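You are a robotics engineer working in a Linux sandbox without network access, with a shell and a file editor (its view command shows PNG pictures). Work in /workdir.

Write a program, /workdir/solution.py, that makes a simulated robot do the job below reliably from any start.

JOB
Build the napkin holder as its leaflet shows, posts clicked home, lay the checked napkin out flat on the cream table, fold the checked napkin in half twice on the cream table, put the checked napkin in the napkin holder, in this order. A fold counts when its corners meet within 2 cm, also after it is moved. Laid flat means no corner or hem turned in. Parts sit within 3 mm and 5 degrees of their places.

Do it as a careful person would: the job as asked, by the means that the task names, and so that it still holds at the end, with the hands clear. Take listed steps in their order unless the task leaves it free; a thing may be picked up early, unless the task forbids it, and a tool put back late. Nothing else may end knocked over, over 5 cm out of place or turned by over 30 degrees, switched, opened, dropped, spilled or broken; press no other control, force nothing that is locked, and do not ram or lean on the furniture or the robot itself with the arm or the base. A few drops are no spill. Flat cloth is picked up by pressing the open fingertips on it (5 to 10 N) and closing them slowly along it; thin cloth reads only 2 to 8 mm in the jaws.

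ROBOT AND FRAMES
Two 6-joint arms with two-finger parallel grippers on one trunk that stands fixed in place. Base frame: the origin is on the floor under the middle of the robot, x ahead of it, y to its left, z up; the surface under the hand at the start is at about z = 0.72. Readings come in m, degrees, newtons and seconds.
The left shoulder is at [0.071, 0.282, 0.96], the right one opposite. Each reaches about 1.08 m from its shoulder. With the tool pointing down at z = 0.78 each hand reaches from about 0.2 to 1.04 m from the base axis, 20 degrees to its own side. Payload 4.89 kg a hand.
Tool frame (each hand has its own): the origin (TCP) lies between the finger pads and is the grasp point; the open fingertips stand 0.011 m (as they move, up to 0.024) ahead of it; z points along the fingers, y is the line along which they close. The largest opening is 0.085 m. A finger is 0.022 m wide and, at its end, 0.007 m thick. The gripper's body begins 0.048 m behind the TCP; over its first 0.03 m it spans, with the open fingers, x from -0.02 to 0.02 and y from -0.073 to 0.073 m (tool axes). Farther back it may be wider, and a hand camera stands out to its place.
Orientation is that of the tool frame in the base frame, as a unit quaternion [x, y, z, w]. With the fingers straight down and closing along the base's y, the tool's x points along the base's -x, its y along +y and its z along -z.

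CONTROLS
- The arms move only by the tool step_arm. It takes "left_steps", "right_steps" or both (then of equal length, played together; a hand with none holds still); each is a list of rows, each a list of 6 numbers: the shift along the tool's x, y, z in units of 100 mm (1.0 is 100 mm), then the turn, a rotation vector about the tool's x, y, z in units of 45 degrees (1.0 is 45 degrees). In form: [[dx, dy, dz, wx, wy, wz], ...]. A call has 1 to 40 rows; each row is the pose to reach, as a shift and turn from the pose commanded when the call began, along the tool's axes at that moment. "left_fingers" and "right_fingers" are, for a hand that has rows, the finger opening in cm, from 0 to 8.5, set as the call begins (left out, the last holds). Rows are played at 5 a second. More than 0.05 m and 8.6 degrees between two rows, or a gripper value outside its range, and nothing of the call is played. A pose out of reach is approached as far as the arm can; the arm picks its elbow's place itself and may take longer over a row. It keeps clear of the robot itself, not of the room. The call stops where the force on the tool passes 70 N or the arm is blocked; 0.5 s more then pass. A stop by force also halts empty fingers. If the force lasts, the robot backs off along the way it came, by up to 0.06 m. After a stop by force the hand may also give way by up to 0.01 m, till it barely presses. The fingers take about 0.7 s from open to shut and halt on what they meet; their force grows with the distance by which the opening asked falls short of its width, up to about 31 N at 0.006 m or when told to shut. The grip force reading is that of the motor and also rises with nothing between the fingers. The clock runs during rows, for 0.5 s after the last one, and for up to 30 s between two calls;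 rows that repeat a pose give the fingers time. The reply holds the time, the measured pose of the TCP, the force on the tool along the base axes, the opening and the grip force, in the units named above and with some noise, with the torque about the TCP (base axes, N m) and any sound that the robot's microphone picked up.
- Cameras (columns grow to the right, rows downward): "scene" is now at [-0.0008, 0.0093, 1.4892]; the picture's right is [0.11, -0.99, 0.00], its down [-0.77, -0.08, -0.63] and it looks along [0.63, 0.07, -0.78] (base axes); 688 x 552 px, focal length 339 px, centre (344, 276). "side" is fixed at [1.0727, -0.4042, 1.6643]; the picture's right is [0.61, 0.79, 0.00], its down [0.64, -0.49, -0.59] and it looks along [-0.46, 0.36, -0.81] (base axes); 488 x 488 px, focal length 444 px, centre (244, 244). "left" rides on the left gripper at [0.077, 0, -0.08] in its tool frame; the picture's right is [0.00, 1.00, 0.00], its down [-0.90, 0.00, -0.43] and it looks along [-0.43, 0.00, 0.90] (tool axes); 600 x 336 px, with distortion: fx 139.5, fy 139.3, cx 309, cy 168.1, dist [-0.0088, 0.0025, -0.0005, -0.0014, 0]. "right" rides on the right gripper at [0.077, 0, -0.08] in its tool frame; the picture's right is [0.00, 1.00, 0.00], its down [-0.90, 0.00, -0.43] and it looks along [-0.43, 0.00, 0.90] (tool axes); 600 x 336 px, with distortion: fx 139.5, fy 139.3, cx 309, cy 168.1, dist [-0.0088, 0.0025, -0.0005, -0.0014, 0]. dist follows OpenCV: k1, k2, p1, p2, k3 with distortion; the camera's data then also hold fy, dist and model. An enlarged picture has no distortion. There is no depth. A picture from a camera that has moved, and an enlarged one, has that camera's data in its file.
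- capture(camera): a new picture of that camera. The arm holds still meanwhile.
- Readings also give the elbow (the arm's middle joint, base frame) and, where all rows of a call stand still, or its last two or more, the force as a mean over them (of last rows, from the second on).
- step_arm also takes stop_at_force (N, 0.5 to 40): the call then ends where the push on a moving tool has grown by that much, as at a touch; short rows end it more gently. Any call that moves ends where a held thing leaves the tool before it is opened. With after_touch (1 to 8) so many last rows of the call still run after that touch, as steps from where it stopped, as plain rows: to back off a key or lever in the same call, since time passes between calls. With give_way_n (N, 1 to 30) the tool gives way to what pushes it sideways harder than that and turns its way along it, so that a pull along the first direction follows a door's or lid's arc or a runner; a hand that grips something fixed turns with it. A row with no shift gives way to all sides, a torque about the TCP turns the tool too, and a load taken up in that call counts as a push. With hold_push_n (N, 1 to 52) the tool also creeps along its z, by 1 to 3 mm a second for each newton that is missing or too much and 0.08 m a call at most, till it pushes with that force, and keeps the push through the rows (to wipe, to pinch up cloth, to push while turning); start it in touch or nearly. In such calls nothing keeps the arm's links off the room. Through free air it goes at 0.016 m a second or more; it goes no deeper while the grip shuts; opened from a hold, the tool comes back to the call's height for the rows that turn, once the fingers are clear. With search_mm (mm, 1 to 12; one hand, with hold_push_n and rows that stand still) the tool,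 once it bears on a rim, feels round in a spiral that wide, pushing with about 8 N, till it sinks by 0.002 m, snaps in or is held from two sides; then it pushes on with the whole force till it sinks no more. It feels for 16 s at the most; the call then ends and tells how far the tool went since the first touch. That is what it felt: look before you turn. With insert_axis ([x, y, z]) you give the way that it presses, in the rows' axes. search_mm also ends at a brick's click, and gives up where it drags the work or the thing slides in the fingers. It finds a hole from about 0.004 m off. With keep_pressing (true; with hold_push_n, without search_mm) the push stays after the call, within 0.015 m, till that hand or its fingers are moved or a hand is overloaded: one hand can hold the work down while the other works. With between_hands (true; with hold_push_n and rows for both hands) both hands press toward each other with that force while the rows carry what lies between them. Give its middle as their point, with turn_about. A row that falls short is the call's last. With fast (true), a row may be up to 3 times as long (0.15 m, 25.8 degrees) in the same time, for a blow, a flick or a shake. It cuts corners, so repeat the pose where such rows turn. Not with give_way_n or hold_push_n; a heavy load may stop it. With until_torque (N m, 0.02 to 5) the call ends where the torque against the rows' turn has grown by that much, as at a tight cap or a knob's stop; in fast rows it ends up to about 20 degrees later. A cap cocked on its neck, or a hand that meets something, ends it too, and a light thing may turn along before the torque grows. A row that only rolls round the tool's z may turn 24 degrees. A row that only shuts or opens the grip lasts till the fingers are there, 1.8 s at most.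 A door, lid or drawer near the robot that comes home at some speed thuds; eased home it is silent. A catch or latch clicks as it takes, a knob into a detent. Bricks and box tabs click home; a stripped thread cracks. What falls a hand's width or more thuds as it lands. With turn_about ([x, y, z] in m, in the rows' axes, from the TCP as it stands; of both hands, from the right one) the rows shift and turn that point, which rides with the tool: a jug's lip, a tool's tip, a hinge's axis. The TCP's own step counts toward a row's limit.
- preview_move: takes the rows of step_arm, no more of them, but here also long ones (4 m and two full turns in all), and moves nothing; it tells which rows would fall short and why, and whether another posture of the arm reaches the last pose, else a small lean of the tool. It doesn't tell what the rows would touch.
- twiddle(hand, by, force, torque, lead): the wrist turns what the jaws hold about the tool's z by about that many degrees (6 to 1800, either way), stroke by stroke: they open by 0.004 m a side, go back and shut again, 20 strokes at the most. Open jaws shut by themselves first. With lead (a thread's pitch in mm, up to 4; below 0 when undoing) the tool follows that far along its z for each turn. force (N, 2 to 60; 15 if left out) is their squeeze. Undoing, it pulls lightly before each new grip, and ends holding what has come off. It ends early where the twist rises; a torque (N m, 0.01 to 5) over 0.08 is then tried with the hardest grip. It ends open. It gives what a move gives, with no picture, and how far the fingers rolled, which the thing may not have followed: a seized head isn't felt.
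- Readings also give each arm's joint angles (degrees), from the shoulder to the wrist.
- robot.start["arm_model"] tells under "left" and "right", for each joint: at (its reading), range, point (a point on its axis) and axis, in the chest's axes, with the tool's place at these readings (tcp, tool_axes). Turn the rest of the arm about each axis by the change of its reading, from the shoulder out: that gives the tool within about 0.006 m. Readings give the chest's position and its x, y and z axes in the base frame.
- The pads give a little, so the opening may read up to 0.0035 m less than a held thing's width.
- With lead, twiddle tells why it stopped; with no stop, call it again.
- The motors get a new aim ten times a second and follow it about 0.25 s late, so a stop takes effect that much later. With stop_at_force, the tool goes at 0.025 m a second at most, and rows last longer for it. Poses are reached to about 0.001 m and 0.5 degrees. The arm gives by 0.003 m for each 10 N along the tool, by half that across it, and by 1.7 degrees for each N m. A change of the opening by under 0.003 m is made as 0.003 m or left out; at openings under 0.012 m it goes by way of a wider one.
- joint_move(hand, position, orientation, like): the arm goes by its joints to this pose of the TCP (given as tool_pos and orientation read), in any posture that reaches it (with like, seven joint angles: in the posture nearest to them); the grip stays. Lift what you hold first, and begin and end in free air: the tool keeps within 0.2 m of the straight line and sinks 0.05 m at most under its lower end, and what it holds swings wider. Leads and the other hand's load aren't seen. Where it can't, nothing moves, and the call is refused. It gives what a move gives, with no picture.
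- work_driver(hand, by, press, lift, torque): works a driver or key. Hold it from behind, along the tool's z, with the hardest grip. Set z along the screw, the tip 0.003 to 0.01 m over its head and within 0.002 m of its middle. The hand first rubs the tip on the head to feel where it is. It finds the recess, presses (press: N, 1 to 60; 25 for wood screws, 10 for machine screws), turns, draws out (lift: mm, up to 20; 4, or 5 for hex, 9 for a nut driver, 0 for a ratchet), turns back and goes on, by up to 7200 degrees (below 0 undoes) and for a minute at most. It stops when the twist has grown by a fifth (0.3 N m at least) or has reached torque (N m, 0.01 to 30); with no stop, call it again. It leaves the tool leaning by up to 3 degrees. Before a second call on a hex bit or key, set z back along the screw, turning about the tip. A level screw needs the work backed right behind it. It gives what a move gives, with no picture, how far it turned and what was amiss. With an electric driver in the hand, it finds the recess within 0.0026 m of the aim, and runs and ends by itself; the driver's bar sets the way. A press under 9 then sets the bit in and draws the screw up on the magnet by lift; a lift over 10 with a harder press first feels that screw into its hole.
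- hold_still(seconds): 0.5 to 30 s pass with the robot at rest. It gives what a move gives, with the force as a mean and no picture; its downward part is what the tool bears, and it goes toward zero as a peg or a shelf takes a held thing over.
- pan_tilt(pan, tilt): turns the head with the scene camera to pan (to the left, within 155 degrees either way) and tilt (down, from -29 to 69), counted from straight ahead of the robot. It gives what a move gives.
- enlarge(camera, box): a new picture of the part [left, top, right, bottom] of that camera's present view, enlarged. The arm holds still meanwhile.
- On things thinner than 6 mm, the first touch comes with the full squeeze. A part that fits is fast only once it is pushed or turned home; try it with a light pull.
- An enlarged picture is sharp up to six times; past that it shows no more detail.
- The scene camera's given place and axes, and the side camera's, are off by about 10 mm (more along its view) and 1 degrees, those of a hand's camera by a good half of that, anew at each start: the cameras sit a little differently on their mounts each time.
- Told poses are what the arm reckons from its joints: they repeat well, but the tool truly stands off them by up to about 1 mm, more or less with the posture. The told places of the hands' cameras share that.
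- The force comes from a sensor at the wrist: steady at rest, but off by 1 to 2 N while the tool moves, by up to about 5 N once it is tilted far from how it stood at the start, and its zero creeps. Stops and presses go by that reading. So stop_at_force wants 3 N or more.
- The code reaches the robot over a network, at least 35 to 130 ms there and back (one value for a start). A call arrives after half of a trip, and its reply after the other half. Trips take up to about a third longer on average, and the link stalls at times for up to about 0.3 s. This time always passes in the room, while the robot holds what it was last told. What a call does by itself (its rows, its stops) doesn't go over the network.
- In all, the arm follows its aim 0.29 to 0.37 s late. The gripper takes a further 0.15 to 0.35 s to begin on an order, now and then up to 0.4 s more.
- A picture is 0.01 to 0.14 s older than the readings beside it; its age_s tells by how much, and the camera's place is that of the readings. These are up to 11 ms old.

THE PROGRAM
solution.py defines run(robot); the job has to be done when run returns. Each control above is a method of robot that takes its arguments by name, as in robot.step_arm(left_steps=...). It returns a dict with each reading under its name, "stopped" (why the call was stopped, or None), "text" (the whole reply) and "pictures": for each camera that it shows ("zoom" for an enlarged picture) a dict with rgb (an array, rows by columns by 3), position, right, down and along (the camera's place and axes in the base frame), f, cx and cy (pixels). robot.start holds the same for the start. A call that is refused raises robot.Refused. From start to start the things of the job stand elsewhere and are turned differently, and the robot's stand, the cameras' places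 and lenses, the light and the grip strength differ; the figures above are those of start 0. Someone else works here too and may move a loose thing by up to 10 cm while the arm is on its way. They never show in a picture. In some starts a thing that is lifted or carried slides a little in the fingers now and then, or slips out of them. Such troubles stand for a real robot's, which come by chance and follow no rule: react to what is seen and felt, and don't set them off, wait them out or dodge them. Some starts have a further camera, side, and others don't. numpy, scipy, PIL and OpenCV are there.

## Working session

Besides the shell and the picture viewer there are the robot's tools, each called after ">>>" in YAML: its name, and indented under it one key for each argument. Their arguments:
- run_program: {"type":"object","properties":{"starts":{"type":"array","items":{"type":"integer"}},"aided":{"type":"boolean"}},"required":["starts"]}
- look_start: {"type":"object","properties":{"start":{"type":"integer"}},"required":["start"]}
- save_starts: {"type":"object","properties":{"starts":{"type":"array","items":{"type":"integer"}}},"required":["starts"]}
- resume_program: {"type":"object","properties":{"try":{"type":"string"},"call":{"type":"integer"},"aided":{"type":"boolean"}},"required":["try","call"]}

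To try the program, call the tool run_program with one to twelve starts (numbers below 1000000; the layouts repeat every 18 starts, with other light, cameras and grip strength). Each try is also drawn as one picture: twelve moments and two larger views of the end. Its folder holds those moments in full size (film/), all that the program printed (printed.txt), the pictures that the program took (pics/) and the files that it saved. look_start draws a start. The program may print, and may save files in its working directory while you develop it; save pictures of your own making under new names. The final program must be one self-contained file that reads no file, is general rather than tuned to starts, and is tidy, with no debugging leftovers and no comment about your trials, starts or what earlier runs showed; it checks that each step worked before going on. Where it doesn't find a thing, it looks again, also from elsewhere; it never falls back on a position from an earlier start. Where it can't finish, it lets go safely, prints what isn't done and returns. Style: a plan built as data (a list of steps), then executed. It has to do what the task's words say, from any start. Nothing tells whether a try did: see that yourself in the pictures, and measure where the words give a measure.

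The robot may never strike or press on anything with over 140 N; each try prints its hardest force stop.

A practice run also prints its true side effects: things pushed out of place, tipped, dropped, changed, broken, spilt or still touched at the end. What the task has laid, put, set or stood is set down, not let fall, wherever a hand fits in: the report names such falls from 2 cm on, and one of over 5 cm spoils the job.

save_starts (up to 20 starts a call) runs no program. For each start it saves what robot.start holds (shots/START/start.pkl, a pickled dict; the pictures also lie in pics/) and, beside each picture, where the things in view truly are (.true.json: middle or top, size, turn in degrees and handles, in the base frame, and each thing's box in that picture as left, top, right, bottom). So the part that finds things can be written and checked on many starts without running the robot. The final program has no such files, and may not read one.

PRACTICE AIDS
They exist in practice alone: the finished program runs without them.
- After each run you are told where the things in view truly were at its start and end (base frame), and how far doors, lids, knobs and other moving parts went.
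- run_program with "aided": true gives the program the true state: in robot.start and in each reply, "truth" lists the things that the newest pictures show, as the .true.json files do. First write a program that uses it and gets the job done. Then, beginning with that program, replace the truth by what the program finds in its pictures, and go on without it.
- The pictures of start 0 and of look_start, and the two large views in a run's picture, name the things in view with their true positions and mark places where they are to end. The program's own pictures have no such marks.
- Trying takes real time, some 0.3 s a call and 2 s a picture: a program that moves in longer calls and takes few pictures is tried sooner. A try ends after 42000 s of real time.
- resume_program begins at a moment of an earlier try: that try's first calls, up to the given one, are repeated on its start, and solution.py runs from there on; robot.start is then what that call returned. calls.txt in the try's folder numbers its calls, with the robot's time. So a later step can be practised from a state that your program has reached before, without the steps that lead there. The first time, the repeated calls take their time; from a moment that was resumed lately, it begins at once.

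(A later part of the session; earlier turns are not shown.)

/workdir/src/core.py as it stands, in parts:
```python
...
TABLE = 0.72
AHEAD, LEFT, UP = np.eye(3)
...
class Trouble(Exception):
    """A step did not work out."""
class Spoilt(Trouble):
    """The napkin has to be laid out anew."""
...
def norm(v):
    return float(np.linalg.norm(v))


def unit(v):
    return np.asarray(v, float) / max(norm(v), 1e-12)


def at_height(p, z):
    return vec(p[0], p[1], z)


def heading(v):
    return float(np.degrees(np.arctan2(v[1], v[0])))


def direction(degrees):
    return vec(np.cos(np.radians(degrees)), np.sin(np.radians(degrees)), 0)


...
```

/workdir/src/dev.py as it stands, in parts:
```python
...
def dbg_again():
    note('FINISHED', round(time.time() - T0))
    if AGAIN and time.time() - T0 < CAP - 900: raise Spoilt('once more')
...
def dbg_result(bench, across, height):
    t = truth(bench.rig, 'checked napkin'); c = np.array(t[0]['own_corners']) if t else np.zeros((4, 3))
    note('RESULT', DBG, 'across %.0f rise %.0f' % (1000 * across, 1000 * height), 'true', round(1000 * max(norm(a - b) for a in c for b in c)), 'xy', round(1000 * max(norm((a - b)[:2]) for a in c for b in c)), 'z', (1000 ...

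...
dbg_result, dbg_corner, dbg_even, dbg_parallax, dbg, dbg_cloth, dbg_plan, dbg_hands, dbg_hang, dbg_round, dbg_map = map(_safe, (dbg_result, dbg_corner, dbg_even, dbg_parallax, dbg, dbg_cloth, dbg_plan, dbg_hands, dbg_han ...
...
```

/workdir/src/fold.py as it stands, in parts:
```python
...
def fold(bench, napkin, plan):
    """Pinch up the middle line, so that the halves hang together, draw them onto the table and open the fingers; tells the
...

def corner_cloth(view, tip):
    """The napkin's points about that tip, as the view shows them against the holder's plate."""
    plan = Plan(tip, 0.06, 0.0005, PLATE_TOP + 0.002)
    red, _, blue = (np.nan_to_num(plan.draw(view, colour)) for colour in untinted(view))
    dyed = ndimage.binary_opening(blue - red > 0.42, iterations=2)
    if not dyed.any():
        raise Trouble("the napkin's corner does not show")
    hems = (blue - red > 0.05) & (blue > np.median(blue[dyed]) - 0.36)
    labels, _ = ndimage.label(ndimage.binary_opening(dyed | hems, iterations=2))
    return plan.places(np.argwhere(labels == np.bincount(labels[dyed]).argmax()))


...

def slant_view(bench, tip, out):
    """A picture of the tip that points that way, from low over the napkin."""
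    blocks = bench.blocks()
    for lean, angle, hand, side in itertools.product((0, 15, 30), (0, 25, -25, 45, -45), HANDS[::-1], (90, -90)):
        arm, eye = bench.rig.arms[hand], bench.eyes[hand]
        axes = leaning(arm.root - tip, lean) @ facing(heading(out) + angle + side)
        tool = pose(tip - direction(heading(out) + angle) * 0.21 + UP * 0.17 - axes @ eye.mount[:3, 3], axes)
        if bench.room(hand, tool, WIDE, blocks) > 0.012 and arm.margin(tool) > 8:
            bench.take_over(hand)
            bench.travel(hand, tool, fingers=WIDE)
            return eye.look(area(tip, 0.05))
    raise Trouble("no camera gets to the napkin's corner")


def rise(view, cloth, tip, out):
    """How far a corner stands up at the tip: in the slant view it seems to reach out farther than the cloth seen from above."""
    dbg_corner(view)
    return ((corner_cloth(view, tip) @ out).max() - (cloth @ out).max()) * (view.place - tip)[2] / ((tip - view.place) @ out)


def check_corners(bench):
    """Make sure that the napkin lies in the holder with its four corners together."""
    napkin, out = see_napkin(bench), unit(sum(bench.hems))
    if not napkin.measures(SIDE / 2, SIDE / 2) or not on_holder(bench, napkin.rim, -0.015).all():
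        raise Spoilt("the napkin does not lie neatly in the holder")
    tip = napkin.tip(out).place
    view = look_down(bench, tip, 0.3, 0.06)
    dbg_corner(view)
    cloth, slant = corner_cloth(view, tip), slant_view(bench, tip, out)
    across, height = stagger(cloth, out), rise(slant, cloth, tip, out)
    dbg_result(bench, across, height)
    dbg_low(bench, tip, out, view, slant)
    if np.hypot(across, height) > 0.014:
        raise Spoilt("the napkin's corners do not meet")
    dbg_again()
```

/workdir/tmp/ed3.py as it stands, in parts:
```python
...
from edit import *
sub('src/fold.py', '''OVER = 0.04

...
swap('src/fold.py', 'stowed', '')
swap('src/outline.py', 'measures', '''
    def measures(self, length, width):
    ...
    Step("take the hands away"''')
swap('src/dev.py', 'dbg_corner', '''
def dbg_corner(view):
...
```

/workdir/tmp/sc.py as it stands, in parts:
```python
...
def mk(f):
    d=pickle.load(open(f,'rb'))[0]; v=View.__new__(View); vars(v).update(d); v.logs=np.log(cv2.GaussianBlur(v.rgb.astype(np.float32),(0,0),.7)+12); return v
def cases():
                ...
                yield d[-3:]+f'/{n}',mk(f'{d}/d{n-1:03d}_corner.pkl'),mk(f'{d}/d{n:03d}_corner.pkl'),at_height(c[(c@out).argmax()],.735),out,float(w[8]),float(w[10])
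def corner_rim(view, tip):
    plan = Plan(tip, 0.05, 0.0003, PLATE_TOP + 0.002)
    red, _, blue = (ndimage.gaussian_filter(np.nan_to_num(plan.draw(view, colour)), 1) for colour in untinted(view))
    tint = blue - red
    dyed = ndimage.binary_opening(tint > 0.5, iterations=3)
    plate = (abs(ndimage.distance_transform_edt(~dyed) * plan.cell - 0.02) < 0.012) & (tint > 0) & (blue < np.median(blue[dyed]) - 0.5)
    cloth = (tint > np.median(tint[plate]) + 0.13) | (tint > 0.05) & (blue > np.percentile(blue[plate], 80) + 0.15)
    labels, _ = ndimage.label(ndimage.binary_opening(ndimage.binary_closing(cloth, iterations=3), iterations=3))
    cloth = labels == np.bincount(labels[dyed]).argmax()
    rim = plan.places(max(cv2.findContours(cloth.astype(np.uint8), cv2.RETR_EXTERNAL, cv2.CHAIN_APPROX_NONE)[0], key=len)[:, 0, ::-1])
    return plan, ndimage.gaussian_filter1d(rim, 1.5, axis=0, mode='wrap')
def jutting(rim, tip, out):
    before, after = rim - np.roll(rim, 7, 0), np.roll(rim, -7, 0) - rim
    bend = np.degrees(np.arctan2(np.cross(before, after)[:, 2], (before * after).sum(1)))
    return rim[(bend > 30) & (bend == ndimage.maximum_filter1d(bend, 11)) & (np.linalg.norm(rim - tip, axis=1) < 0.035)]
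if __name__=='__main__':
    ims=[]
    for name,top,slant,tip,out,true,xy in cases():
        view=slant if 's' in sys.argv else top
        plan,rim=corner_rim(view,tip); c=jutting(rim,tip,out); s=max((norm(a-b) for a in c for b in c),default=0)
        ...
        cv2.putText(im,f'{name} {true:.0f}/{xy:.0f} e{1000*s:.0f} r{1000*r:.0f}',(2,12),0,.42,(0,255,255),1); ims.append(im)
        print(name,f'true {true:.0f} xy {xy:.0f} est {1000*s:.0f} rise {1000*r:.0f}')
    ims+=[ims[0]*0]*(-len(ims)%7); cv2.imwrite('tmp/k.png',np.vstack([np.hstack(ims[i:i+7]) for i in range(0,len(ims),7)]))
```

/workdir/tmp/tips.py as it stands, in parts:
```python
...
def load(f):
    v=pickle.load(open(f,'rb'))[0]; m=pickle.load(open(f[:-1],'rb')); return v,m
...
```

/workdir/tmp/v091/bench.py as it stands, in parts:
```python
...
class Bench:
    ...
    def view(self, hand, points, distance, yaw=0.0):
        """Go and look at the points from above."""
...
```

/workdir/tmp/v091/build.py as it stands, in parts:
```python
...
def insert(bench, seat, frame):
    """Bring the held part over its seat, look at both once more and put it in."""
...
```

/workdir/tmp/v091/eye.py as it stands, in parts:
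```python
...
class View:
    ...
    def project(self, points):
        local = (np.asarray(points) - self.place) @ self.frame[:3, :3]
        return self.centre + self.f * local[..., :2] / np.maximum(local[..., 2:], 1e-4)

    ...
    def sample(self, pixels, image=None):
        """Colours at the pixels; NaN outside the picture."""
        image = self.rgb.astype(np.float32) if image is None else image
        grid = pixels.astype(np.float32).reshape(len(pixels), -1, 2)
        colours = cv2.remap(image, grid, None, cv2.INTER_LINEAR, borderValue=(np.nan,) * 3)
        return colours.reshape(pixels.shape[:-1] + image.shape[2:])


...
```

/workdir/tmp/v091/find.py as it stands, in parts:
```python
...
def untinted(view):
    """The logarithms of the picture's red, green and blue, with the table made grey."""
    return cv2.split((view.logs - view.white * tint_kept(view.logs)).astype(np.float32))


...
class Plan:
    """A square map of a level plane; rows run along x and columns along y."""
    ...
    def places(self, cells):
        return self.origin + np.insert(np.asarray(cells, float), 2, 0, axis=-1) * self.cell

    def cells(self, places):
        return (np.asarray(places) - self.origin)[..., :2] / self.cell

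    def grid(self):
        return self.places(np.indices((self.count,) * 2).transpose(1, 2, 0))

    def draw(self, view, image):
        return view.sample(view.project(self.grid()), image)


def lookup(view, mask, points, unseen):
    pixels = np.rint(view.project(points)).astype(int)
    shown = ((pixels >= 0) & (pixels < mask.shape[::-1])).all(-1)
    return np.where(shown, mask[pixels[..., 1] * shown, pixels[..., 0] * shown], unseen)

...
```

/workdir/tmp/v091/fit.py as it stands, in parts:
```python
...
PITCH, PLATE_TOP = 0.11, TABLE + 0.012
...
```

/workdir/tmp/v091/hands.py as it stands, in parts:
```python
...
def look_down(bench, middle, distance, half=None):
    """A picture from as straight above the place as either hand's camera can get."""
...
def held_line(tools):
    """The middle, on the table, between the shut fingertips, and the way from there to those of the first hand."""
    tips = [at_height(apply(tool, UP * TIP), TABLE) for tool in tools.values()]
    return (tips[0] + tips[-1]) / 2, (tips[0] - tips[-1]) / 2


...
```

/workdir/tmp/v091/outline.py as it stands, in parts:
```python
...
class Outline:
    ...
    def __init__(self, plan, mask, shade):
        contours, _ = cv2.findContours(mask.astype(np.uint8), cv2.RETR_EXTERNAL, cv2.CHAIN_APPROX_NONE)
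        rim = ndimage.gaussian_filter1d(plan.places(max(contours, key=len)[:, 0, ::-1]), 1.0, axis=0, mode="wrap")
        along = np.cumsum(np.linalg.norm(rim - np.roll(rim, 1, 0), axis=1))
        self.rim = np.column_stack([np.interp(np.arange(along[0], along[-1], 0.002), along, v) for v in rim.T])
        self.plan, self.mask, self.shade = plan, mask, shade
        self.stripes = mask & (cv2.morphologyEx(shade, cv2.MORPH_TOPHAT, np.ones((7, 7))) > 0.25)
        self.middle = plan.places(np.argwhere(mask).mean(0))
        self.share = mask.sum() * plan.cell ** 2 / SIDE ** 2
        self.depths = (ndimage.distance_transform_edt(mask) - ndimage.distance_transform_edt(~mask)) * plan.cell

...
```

View /workdir/tmp/k.png

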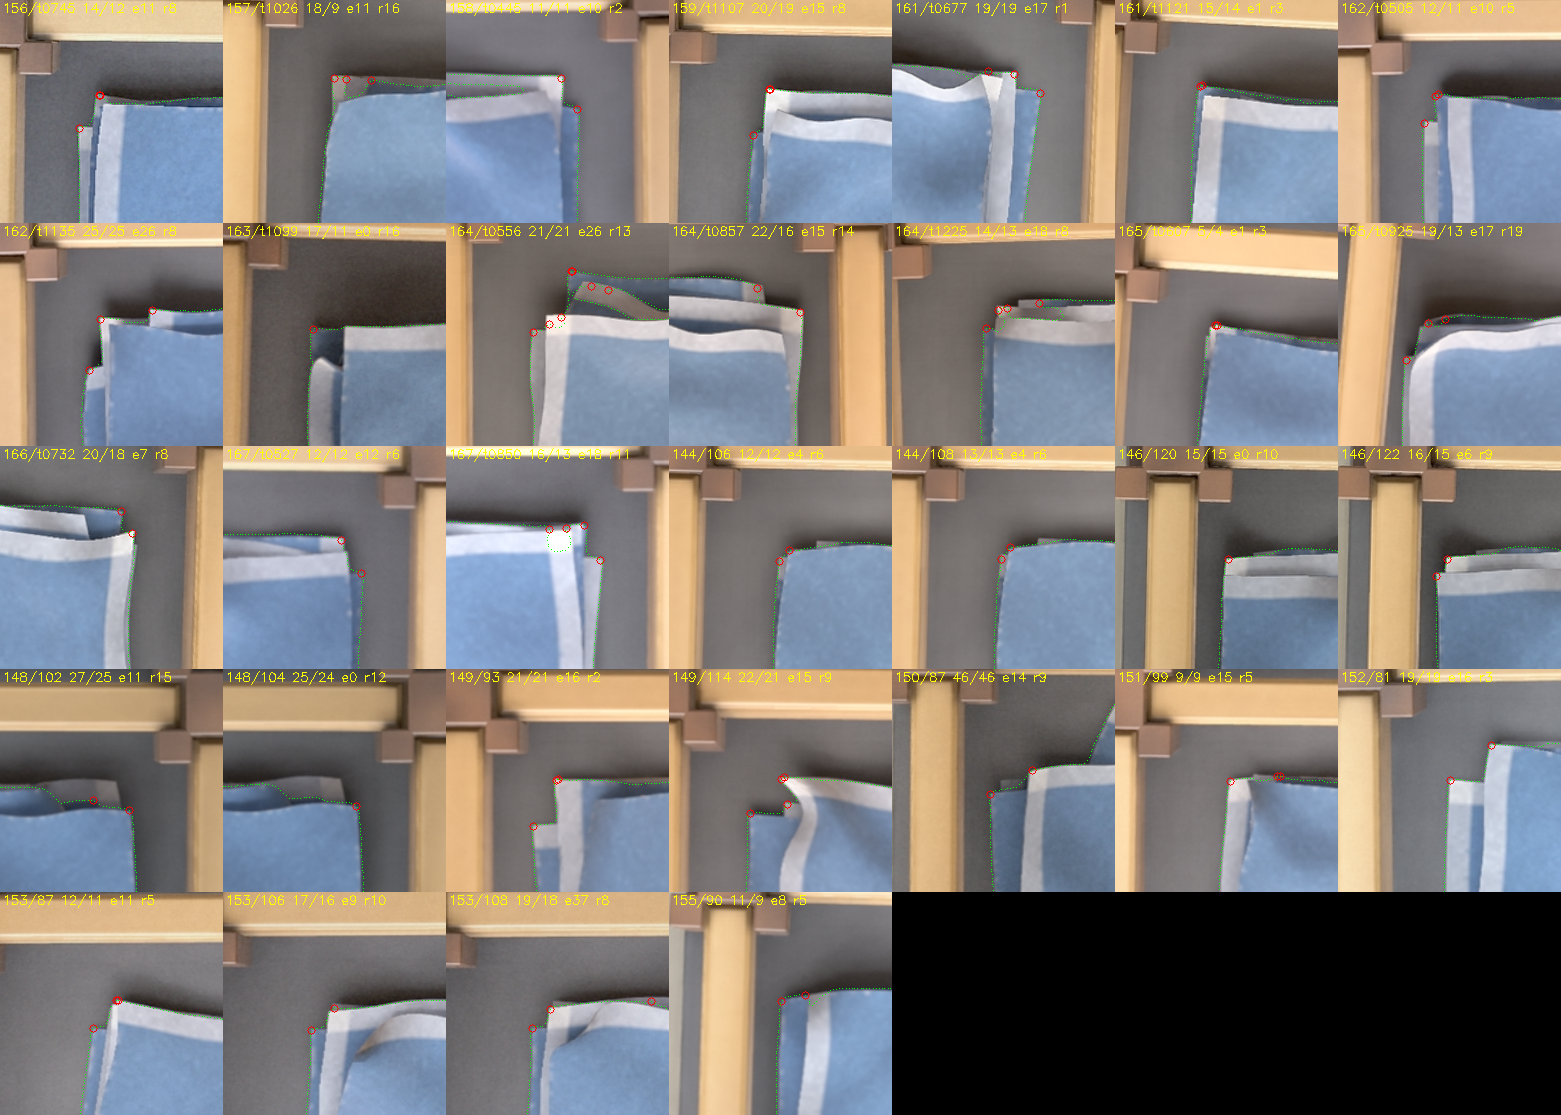

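```bash
cd /workdir; python3 - <<'EOF'
s=open('tmp/sc.py').read()
a=s.index('def corner_rim'); b=s.index("if __name__")
s=s[:a]+'''def corner_rim(view, tip):
    plan = Plan(tip, 0.05, 0.0003, PLATE_TOP + 0.002)
    red, green, blue = (ndimage.gaussian_filter(np.nan_to_num(plan.draw(view, colour)), 1) for colour in untinted(view))
    tint, brink = blue - red, green - ndimage.gaussian_filter(green, 4)
    dyed = ndimage.binary_opening(tint > 0.5, iterations=3)
    plate = (abs(ndimage.distance_transform_edt(~dyed) * plan.cell - 0.02) < 0.012) & (tint > 0) & (blue < np.median(blue[dyed]) - 0.5)
    pale = (blue > np.percentile(blue[plate], 80) + 0.15) | (brink > 0.012 + 3 * np.median(abs(brink[plate])))
    wood = ndimage.binary_dilation(tint < -0.15, iterations=4)
    cloth = ndimage.binary_opening(((tint > np.median(tint[plate]) + 0.13) | pale) & ~wood, np.ones((2,2)))
    labels, _ = ndimage.label(ndimage.binary_opening(ndimage.binary_fill_holes(ndimage.binary_closing(cloth, np.ones((5,5)))), iterations=3))
    cloth = labels == np.bincount(labels[dyed]).argmax()
    rim = plan.places(max(cv2.findContours(cloth.astype(np.uint8), cv2.RETR_EXTERNAL, cv2.CHAIN_APPROX_NONE)[0], key=len)[:, 0, ::-1])
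    return plan, ndimage.gaussian_filter1d(rim, 1.5, axis=0, mode='wrap')
def jutting(rim, tip, out):
    before, after = rim - np.roll(rim, 7, 0), np.roll(rim, -7, 0) - rim
    bend = np.degrees(np.arctan2(np.cross(before, after)[:, 2], (before * after).sum(1)))
    beyond = np.array([(rim - rim[k]) @ np.array([direction(heading(out) + a) for a in (45, -45)]).T for k in range(len(rim))]).min(2).max(1)
    return rim[(bend > 30) & (bend == ndimage.maximum_filter1d(bend, 11)) & (np.linalg.norm(rim - tip, axis=1) < 0.045) & ((before - after) @ out > 0) & (beyond < 0.002)]
'''+s[b:]
open('tmp/sc.py','w').write(s)
EOF
time python3 tmp/sc.py | paste - -
```

```text
156/t0745 true 14 xy 12 est 12 rise 7	157/t1026 true 18 xy 9 est 1 rise 16
158/t0445 true 11 xy 11 est 10 rise 2	159/t1107 true 20 xy 19 est 15 rise 8
161/t0677 true 19 xy 19 est 74 rise 1	161/t1121 true 15 xy 14 est 1 rise 3
162/t0505 true 12 xy 11 est 10 rise 5	162/t1135 true 25 xy 25 est 26 rise 8
163/t1099 true 17 xy 11 est 0 rise 16	164/t0556 true 21 xy 21 est 21 rise 13
164/t0857 true 22 xy 16 est 14 rise 14	164/t1225 true 14 xy 13 est 14 rise 7
165/t0607 true 5 xy 4 est 2 rise 3	165/t0925 true 19 xy 13 est 21 rise 18
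166/t0732 true 20 xy 18 est 7 rise 8	167/t0527 true 12 xy 12 est 12 rise 6
167/t0850 true 16 xy 13 est 11 rise 11	144/106 true 12 xy 12 est 13 rise 6
144/108 true 13 xy 13 est 14 rise 6	146/120 true 15 xy 15 est 0 rise 10
146/122 true 16 xy 15 est 7 rise 9	148/102 true 27 xy 25 est 10 rise 13
148/104 true 25 xy 24 est 10 rise 11	149/93 true 21 xy 21 est 16 rise 2
149/114 true 22 xy 21 est 15 rise 9	150/87 true 46 xy 46 est 47 rise 9
151/99 true 9 xy 9 est 23 rise 5	152/81 true 19 xy 19 est 31 rise 3
153/87 true 12 xy 11 est 11 rise 5	153/106 true 17 xy 16 est 10 rise 10
153/108 true 19 xy 18 est 8 rise 8	155/90 true 11 xy 9 est 0 rise 5
real	0m5.587s
user	0m5.425s
sys	0m0.253s
```

View /workdir/tmp/k.png

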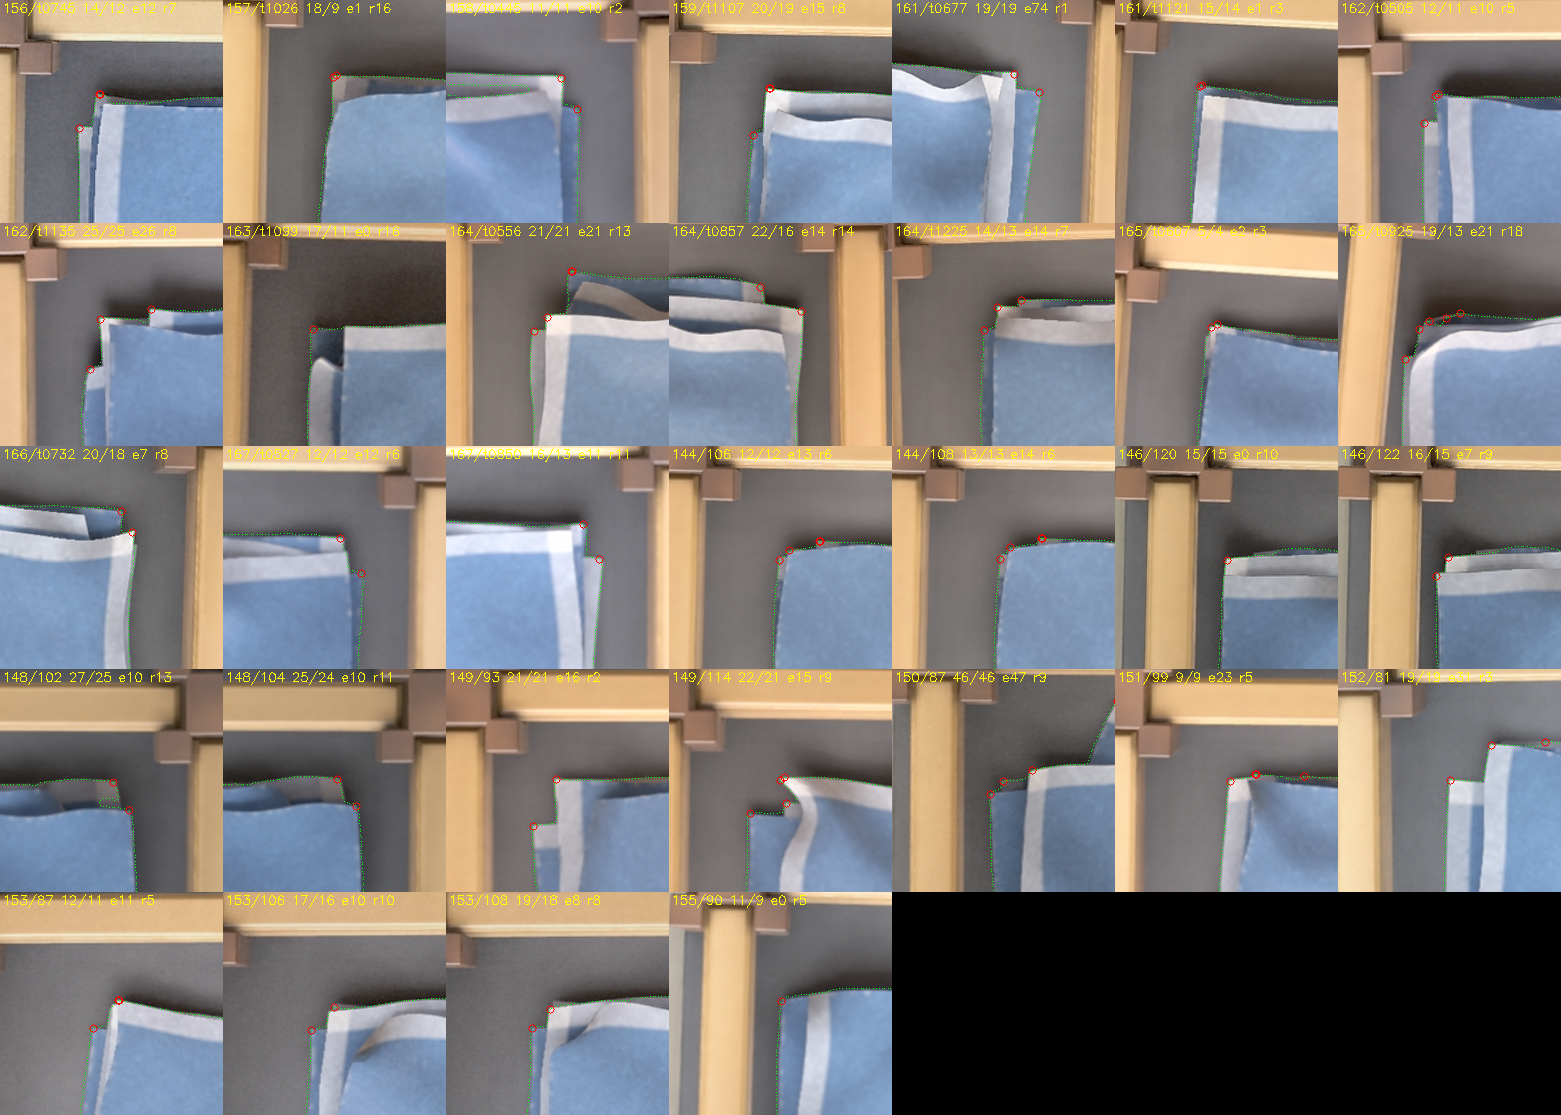

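```bash
cd /workdir; python3 - <<'EOF'
s=open('tmp/sc.py').read()
a=s.index('def jutting'); b=s.index("if __name__")
s=s[:a]+'''def jutting(rim, tip, out):
    before, after = rim - np.roll(rim, 9, 0), np.roll(rim, -9, 0) - rim
    bend = np.degrees(np.arctan2(np.cross(before, after)[:, 2], (before * after).sum(1)))
    return rim[(bend > 34) & (bend == ndimage.maximum_filter1d(bend, 13)) & (np.linalg.norm(rim - tip, axis=1) < 0.035) & ((before - after) @ out > 0.55*np.linalg.norm(before-after,axis=1))]
def spread(view,tip,out):
    c=jutting(corner_rim(view,tip)[1],tip,out); ray=unit(tip-view.place)
    return max((norm(np.cross(a-b,ray)) for a in c for b in c),default=0)
'''+s[b:]
s=s.replace("est {1000*s:.0f} rise {1000*r:.0f}'","est {1000*s:.0f} {1000*spread(top,tip,out):.0f} sl {1000*spread(slant,tip,out):.0f} rise {1000*r:.0f} h {1000*np.hypot(s,r):.1f}'")
open('tmp/sc.py','w').write(s)
EOF
time python3 tmp/sc.py s| paste - -
```

```text
156/t0745 true 14 xy 12 est 0 12 sl 0 rise 7 h 7.5	157/t1026 true 18 xy 9 est 0 1 sl 0 rise 16 h 16.1
158/t0445 true 11 xy 11 est 12 10 sl 12 rise 2 h 12.4	159/t1107 true 20 xy 19 est 0 15 sl 0 rise 8 h 8.3
161/t0677 true 19 xy 19 est 21 10 sl 21 rise 1 h 20.6	161/t1121 true 15 xy 14 est 0 1 sl 0 rise 3 h 3.5
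162/t0505 true 12 xy 11 est 0 10 sl 0 rise 5 h 4.5	162/t1135 true 25 xy 25 est 27 26 sl 27 rise 8 h 28.5
163/t1099 true 17 xy 11 est 15 0 sl 14 rise 16 h 22.1	164/t0556 true 21 xy 21 est 0 21 sl 0 rise 13 h 13.2
164/t0857 true 22 xy 16 est 0 14 sl 0 rise 14 h 13.9	164/t1225 true 14 xy 13 est 0 14 sl 0 rise 7 h 6.9
165/t0607 true 5 xy 4 est 0 1 sl 0 rise 3 h 2.9	165/t0925 true 19 xy 13 est 0 17 sl 0 rise 18 h 18.4
166/t0732 true 20 xy 18 est 16 7 sl 15 rise 8 h 18.2	167/t0527 true 12 xy 12 est 6 12 sl 6 rise 6 h 8.6
167/t0850 true 16 xy 13 est 20 11 sl 17 rise 11 h 23.0	144/106 true 12 xy 12 est 0 14 sl 0 rise 6 h 6.3
144/108 true 13 xy 13 est 0 14 sl 0 rise 6 h 6.3	146/120 true 15 xy 15 est 0 0 sl 0 rise 10 h 10.2
146/122 true 16 xy 15 est 6 7 sl 6 rise 9 h 10.9	148/102 true 27 xy 25 est 0 9 sl 0 rise 13 h 12.8
148/104 true 25 xy 24 est 0 10 sl 0 rise 11 h 10.8	149/93 true 21 xy 21 est 27 15 sl 27 rise 2 h 26.8
149/114 true 22 xy 21 est 18 15 sl 16 rise 9 h 20.2	150/87 true 46 xy 46 est 14 14 sl 14 rise 9 h 16.2
151/99 true 9 xy 9 est 0 0 sl 0 rise 5 h 5.2	152/81 true 19 xy 19 est 17 16 sl 17 rise 3 h 17.6
153/87 true 12 xy 11 est 1 11 sl 1 rise 5 h 5.5	153/106 true 17 xy 16 est 0 9 sl 0 rise 10 h 9.7
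153/108 true 19 xy 18 est 9 8 sl 9 rise 8 h 12.5	155/90 true 11 xy 9 est 0 0 sl 0 rise 5 h 5.3
real	0m7.462s
user	0m6.590s
sys	0m0.970s
```

View /workdir/tmp/k.png

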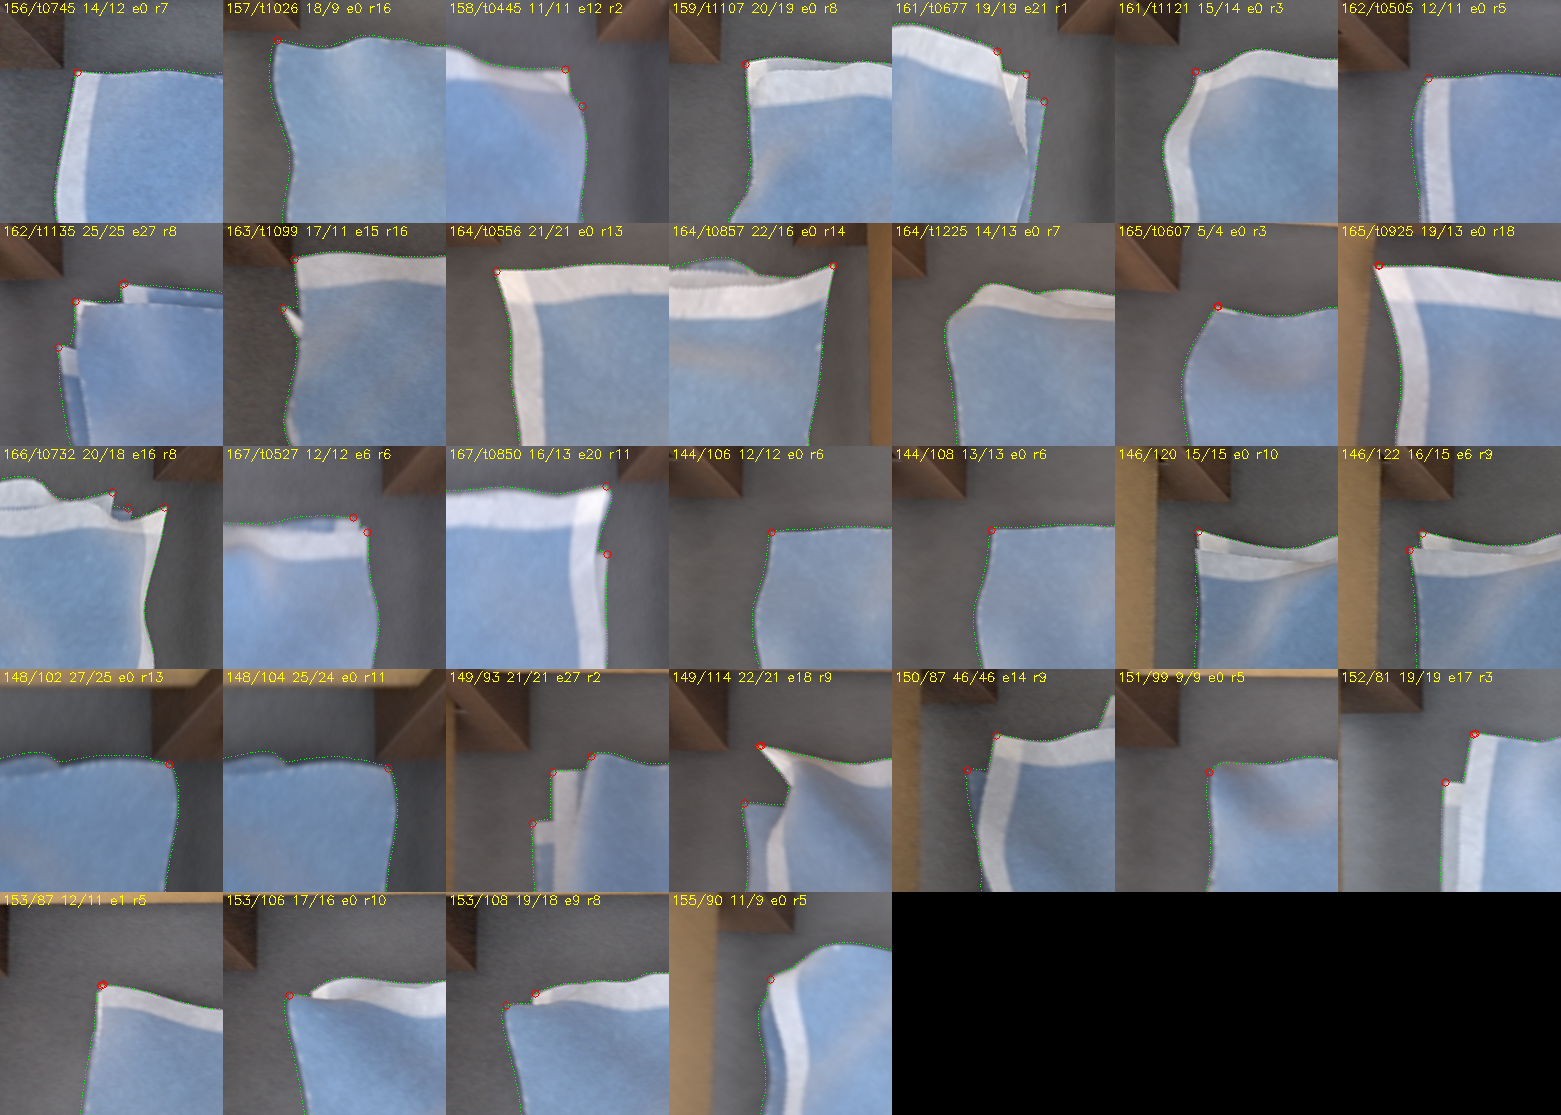

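```bash
cd /workdir; cat edit.py; cat mkdev.sh; python3 - <<'EOF'
s=open('src/fold.py').read()
a=s.index('def corner_cloth'); b=s.index("def slant_view")
s=s[:a]+'''def corner_rim(view, tip):
    """The napkin's outline about that tip, as the view shows it against what it lies on; a hem in shadow shows by its brink."""
    plan = Plan(tip, 0.05, 0.0003, tip[2])
    red, green, blue = (ndimage.gaussian_filter(np.nan_to_num(plan.draw(view, colour)), 1) for colour in untinted(view))
    tint, brink = blue - red, green - ndimage.gaussian_filter(green, 4)
    dyed = ndimage.binary_opening(tint > 0.45, iterations=3)
    if not dyed.any():
        raise Trouble("the napkin's corner does not show")
    cloth = tint > 0.12
    if tip[2] > PLATE_TOP:
        plate = (abs(ndimage.distance_transform_edt(~dyed) * plan.cell - 0.02) < 0.012) & (tint > 0) & (blue < np.median(blue[dyed]) - 0.5)
        pale = (blue > np.percentile(blue[plate], 80) + 0.15) | (brink > 0.012 + 3 * np.median(abs(brink[plate])))
        cloth = (pale | (tint > np.median(tint[plate]) + 0.13)) & ~ndimage.binary_dilation(tint < -0.15, iterations=4)
    cloth = ndimage.binary_closing(ndimage.binary_opening(cloth, np.ones((2, 2))), np.ones((5, 5)))
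    labels, _ = ndimage.label(ndimage.binary_opening(ndimage.binary_fill_holes(cloth), iterations=3))
    return plan.outline(labels == np.bincount(labels[dyed]).argmax(), 1.5)


def stagger(view, tip, out):
    """How far apart the layers' corners seem at the tip that points that way; each makes a step in the outline."""
    rim = corner_rim(view, tip)
    before, after = rim - np.roll(rim, 9, 0), np.roll(rim, -9, 0) - rim
    bend = np.degrees(np.arctan2(np.cross(before, after)[:, 2], (before * after).sum(1)))
    outward = (before - after) @ out > 0.55 * np.linalg.norm(before - after, axis=1)
    corners = rim[outward & (bend > 34) & (bend == ndimage.maximum_filter1d(bend, 13)) & (np.linalg.norm(rim - tip, axis=1) < 0.035)]
    dbg_steps(view, tip, rim, corners)
    return max((norm(np.cross(a - b, unit(tip - view.place))) for a in corners for b in corners), default=0.0)


def rise(above, slant, tip, out):
    """How far a corner stands up at the tip: in the slant view it seems to reach out farther than from above."""
    farther = (corner_rim(slant, tip) @ out).max() - (corner_rim(above, tip) @ out).max()
    return farther * (slant.place - tip)[2] / ((tip - slant.place) @ out)


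'''+s[b:]
a=s.index('def rise(view, cloth'); b=s.index("def check_corners")
s=s[:a]+s[b:]
a=s.index('    view = look_down(bench, tip, 0.3, 0.06)')
s=s[:a]+'''    above, slant = look_down(bench, tip, 0.3, 0.06), slant_view(bench, tip, out)
    # A corner that stands up counts for more, since it may hide others.
    spread = max(np.hypot(stagger(above, tip, out), 1.4 * rise(above, slant, tip, out)), stagger(slant, tip, out))
    dbg_result(bench, spread, 0)
    if spread > 0.018:
        raise Spoilt(f"the napkin's corners may lie {1000 * spread:.0f} mm apart")
    dbg_again()
'''
open('src/fold.py','w').write(s)
s=open('src/find.py').read()
s=s.replace('''        return view.sample(view.project(self.grid()), image)
''','''        return view.sample(view.project(self.grid()), image)

    def outline(self, mask, smoothing):
        """The places in turn round the mask's largest patch."""
        contours, _ = cv2.findContours(mask.astype(np.uint8), cv2.RETR_EXTERNAL, cv2.CHAIN_APPROX_NONE)
        return ndimage.gaussian_filter1d(self.places(max(contours, key=len)[:, 0, ::-1]), smoothing, axis=0, mode="wrap")
''')
open('src/find.py','w').write(s)
s=open('src/outline.py').read()
s=s.replace('''        contours, _ = cv2.findContours(mask.astype(np.uint8), cv2.RETR_EXTERNAL, cv2.CHAIN_APPROX_NONE)
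        rim = ndimage.gaussian_filter1d(plan.places(max(contours, key=len)[:, 0, ::-1]), 1.0, axis=0, mode="wrap")
''','''        rim = plan.outline(mask, 1.0)
''')
open('src/outline.py','w').write(s)
s=open('src/dev.py').read()
s+='''STEPS = []
def dbg_steps(view, tip, rim, corners):
    plan = Plan(tip, 0.05, 0.0003, tip[2])
    im = np.ascontiguousarray((255 * (np.nan_to_num(plan.draw(view, view.rgb.astype(np.float32))) / 255) ** .7).astype(np.uint8)[..., ::-1])
    for p in plan.cells(rim)[::3]: im[int(p[0]), int(p[1])] = (0, 255, 0)
    for p in plan.cells(corners): cv2.circle(im, (int(p[1]), int(p[0])), 4, (0, 0, 255), 1)
    STEPS.append(im)
'''
open('src/dev.py','w').write(s)
EOF
./mkdev.sh; cat > tmp/sc2.py <<'EOF'
import sys; sys.path.insert(0,'tmp')
from sc import *
for f in sorted(glob.glob('runs/091*/t*_loose0.pkl')):
    m=pickle.load(open(f[:-1],'rb')); c=m['corners']; v=mk(f); tip=at_height(m['tip'],TABLE+.004); mid=held_line(m['tools'])[0]; h=unit(held_line(m['tools'])[1]); h*=np.sign(h@(tip-mid)); u=np.cross(UP,h); u*=np.sign(u@(tip-mid)); out=unit(u+h)
    e=S.stagger(v,tip,out); cv2.putText(S.STEPS[-1],f'{f[14:23]} {1000*max(norm(a-b) for a in c for b in c):.0f} e{1000*e:.0f}',(2,14),0,.5,(0,0,255),1); print(f[14:23],(v.place-tip).round(3))
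ims=S.STEPS; cv2.imwrite('tmp/k.png',np.vstack([np.hstack(ims[i:i+5]) for i in range(0,len(ims),5)]))
for name,top,slant,tip,out,true,xy in cases():
    a,r,s=S.stagger(top,tip,out),S.rise(top,slant,tip,out),S.stagger(slant,tip,out); print(name,round(true),round(1000*max(np.hypot(a,1.4*r),s),1),end=' | ')
EOF
python3 tmp/sc2.py
```

```text
"dev: small source editing helpers"
import re
def sub(path, old, new):
    s = open(path).read()
    assert s.count(old) == 1, (path, s.count(old), old)
    open(path, 'w').write(s.replace(old, new))
def swap(path, name, new, indent=''):
    "replace a def by name; empty new removes it"
    s = open(path).read()
    start = re.search(rf'^{indent}def {name}\(', s, re.M).start()
    ends = [x for x in re.finditer(r'\n\n+( *)\S', s[start:]) if len(x.group(1)) <= len(indent)]
    end = start + ends[0].start() if ends else len(s.rstrip('\n'))
    open(path, 'w').write(s[:start] + new.strip('\n') + s[end:] if new.strip() else s[:start].rstrip('\n') + s[end:])
./mk.py core eye fit find outline bench build hands room flat fold dev main dev2
156/t0725 [ 0.202 -0.086  0.082]
156/t1307 [ 0.202 -0.086  0.082]
157/t1006 [ 0.191 -0.093  0.082]
158/t0425 [0.206 0.072 0.075]
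159/t1087 [ 0.187 -0.087  0.087]
160/t0557 [ 0.209 -0.085  0.081]
161/t0657 [0.209 0.077 0.089]
161/t1102 [ 0.212 -0.087  0.087]
162/t0485 [ 0.217 -0.082  0.094]
162/t1116 [ 0.218 -0.082  0.095]
163/t1079 [ 0.205 -0.082  0.09 ]
164/t0536 [ 0.196 -0.093  0.079]
164/t0838 [0.184 0.089 0.081]
164/t1206 [ 0.195 -0.093  0.078]
165/t0587 [ 0.216 -0.079  0.086]
165/t0906 [ 0.215 -0.078  0.087]
166/t0712 [0.218 0.082 0.09 ]
166/t1312 [0.219 0.081 0.09 ]
167/t0507 [0.213 0.073 0.083]
167/t0831 [0.213 0.073 0.083]
156/t0745 14 14.6 | 157/t1026 18 21.1 | 158/t0445 11 11.3 | 159/t1107 20 17.7 | 161/t0677 19 20.7 | 161/t1121 15 3.3 | 162/t0505 12 10.7 | 162/t1135 25 27.6 | 163/t1099 17 20.9 | 164/t0556 21 27.3 | 164/t0857 22 22.9 | 164/t1225 14 16.6 | 165/t0607 5 2.9 | 165/t0925 19 29.6 | 166/t0732 20 14.8 | 167/t0527 12 14.1 | 167/t0850 16 17.5 | 144/106 12 15.7 | 144/108 13 15.8 | 146/120 15 12.9 | 146/122 16 13.0 | 148/102 27 19.3 | 148/104 25 16.6 | 149/93 21 28.3 | 149/114 22 19.1 | 150/87 46 17.8 | 151/99 9 6.1 | 152/81 19 16.9 | 153/87 12 13.0 | 153/106 17 15.5 | 153/108 19 12.3 | 155/90 11 6.1 | 
```

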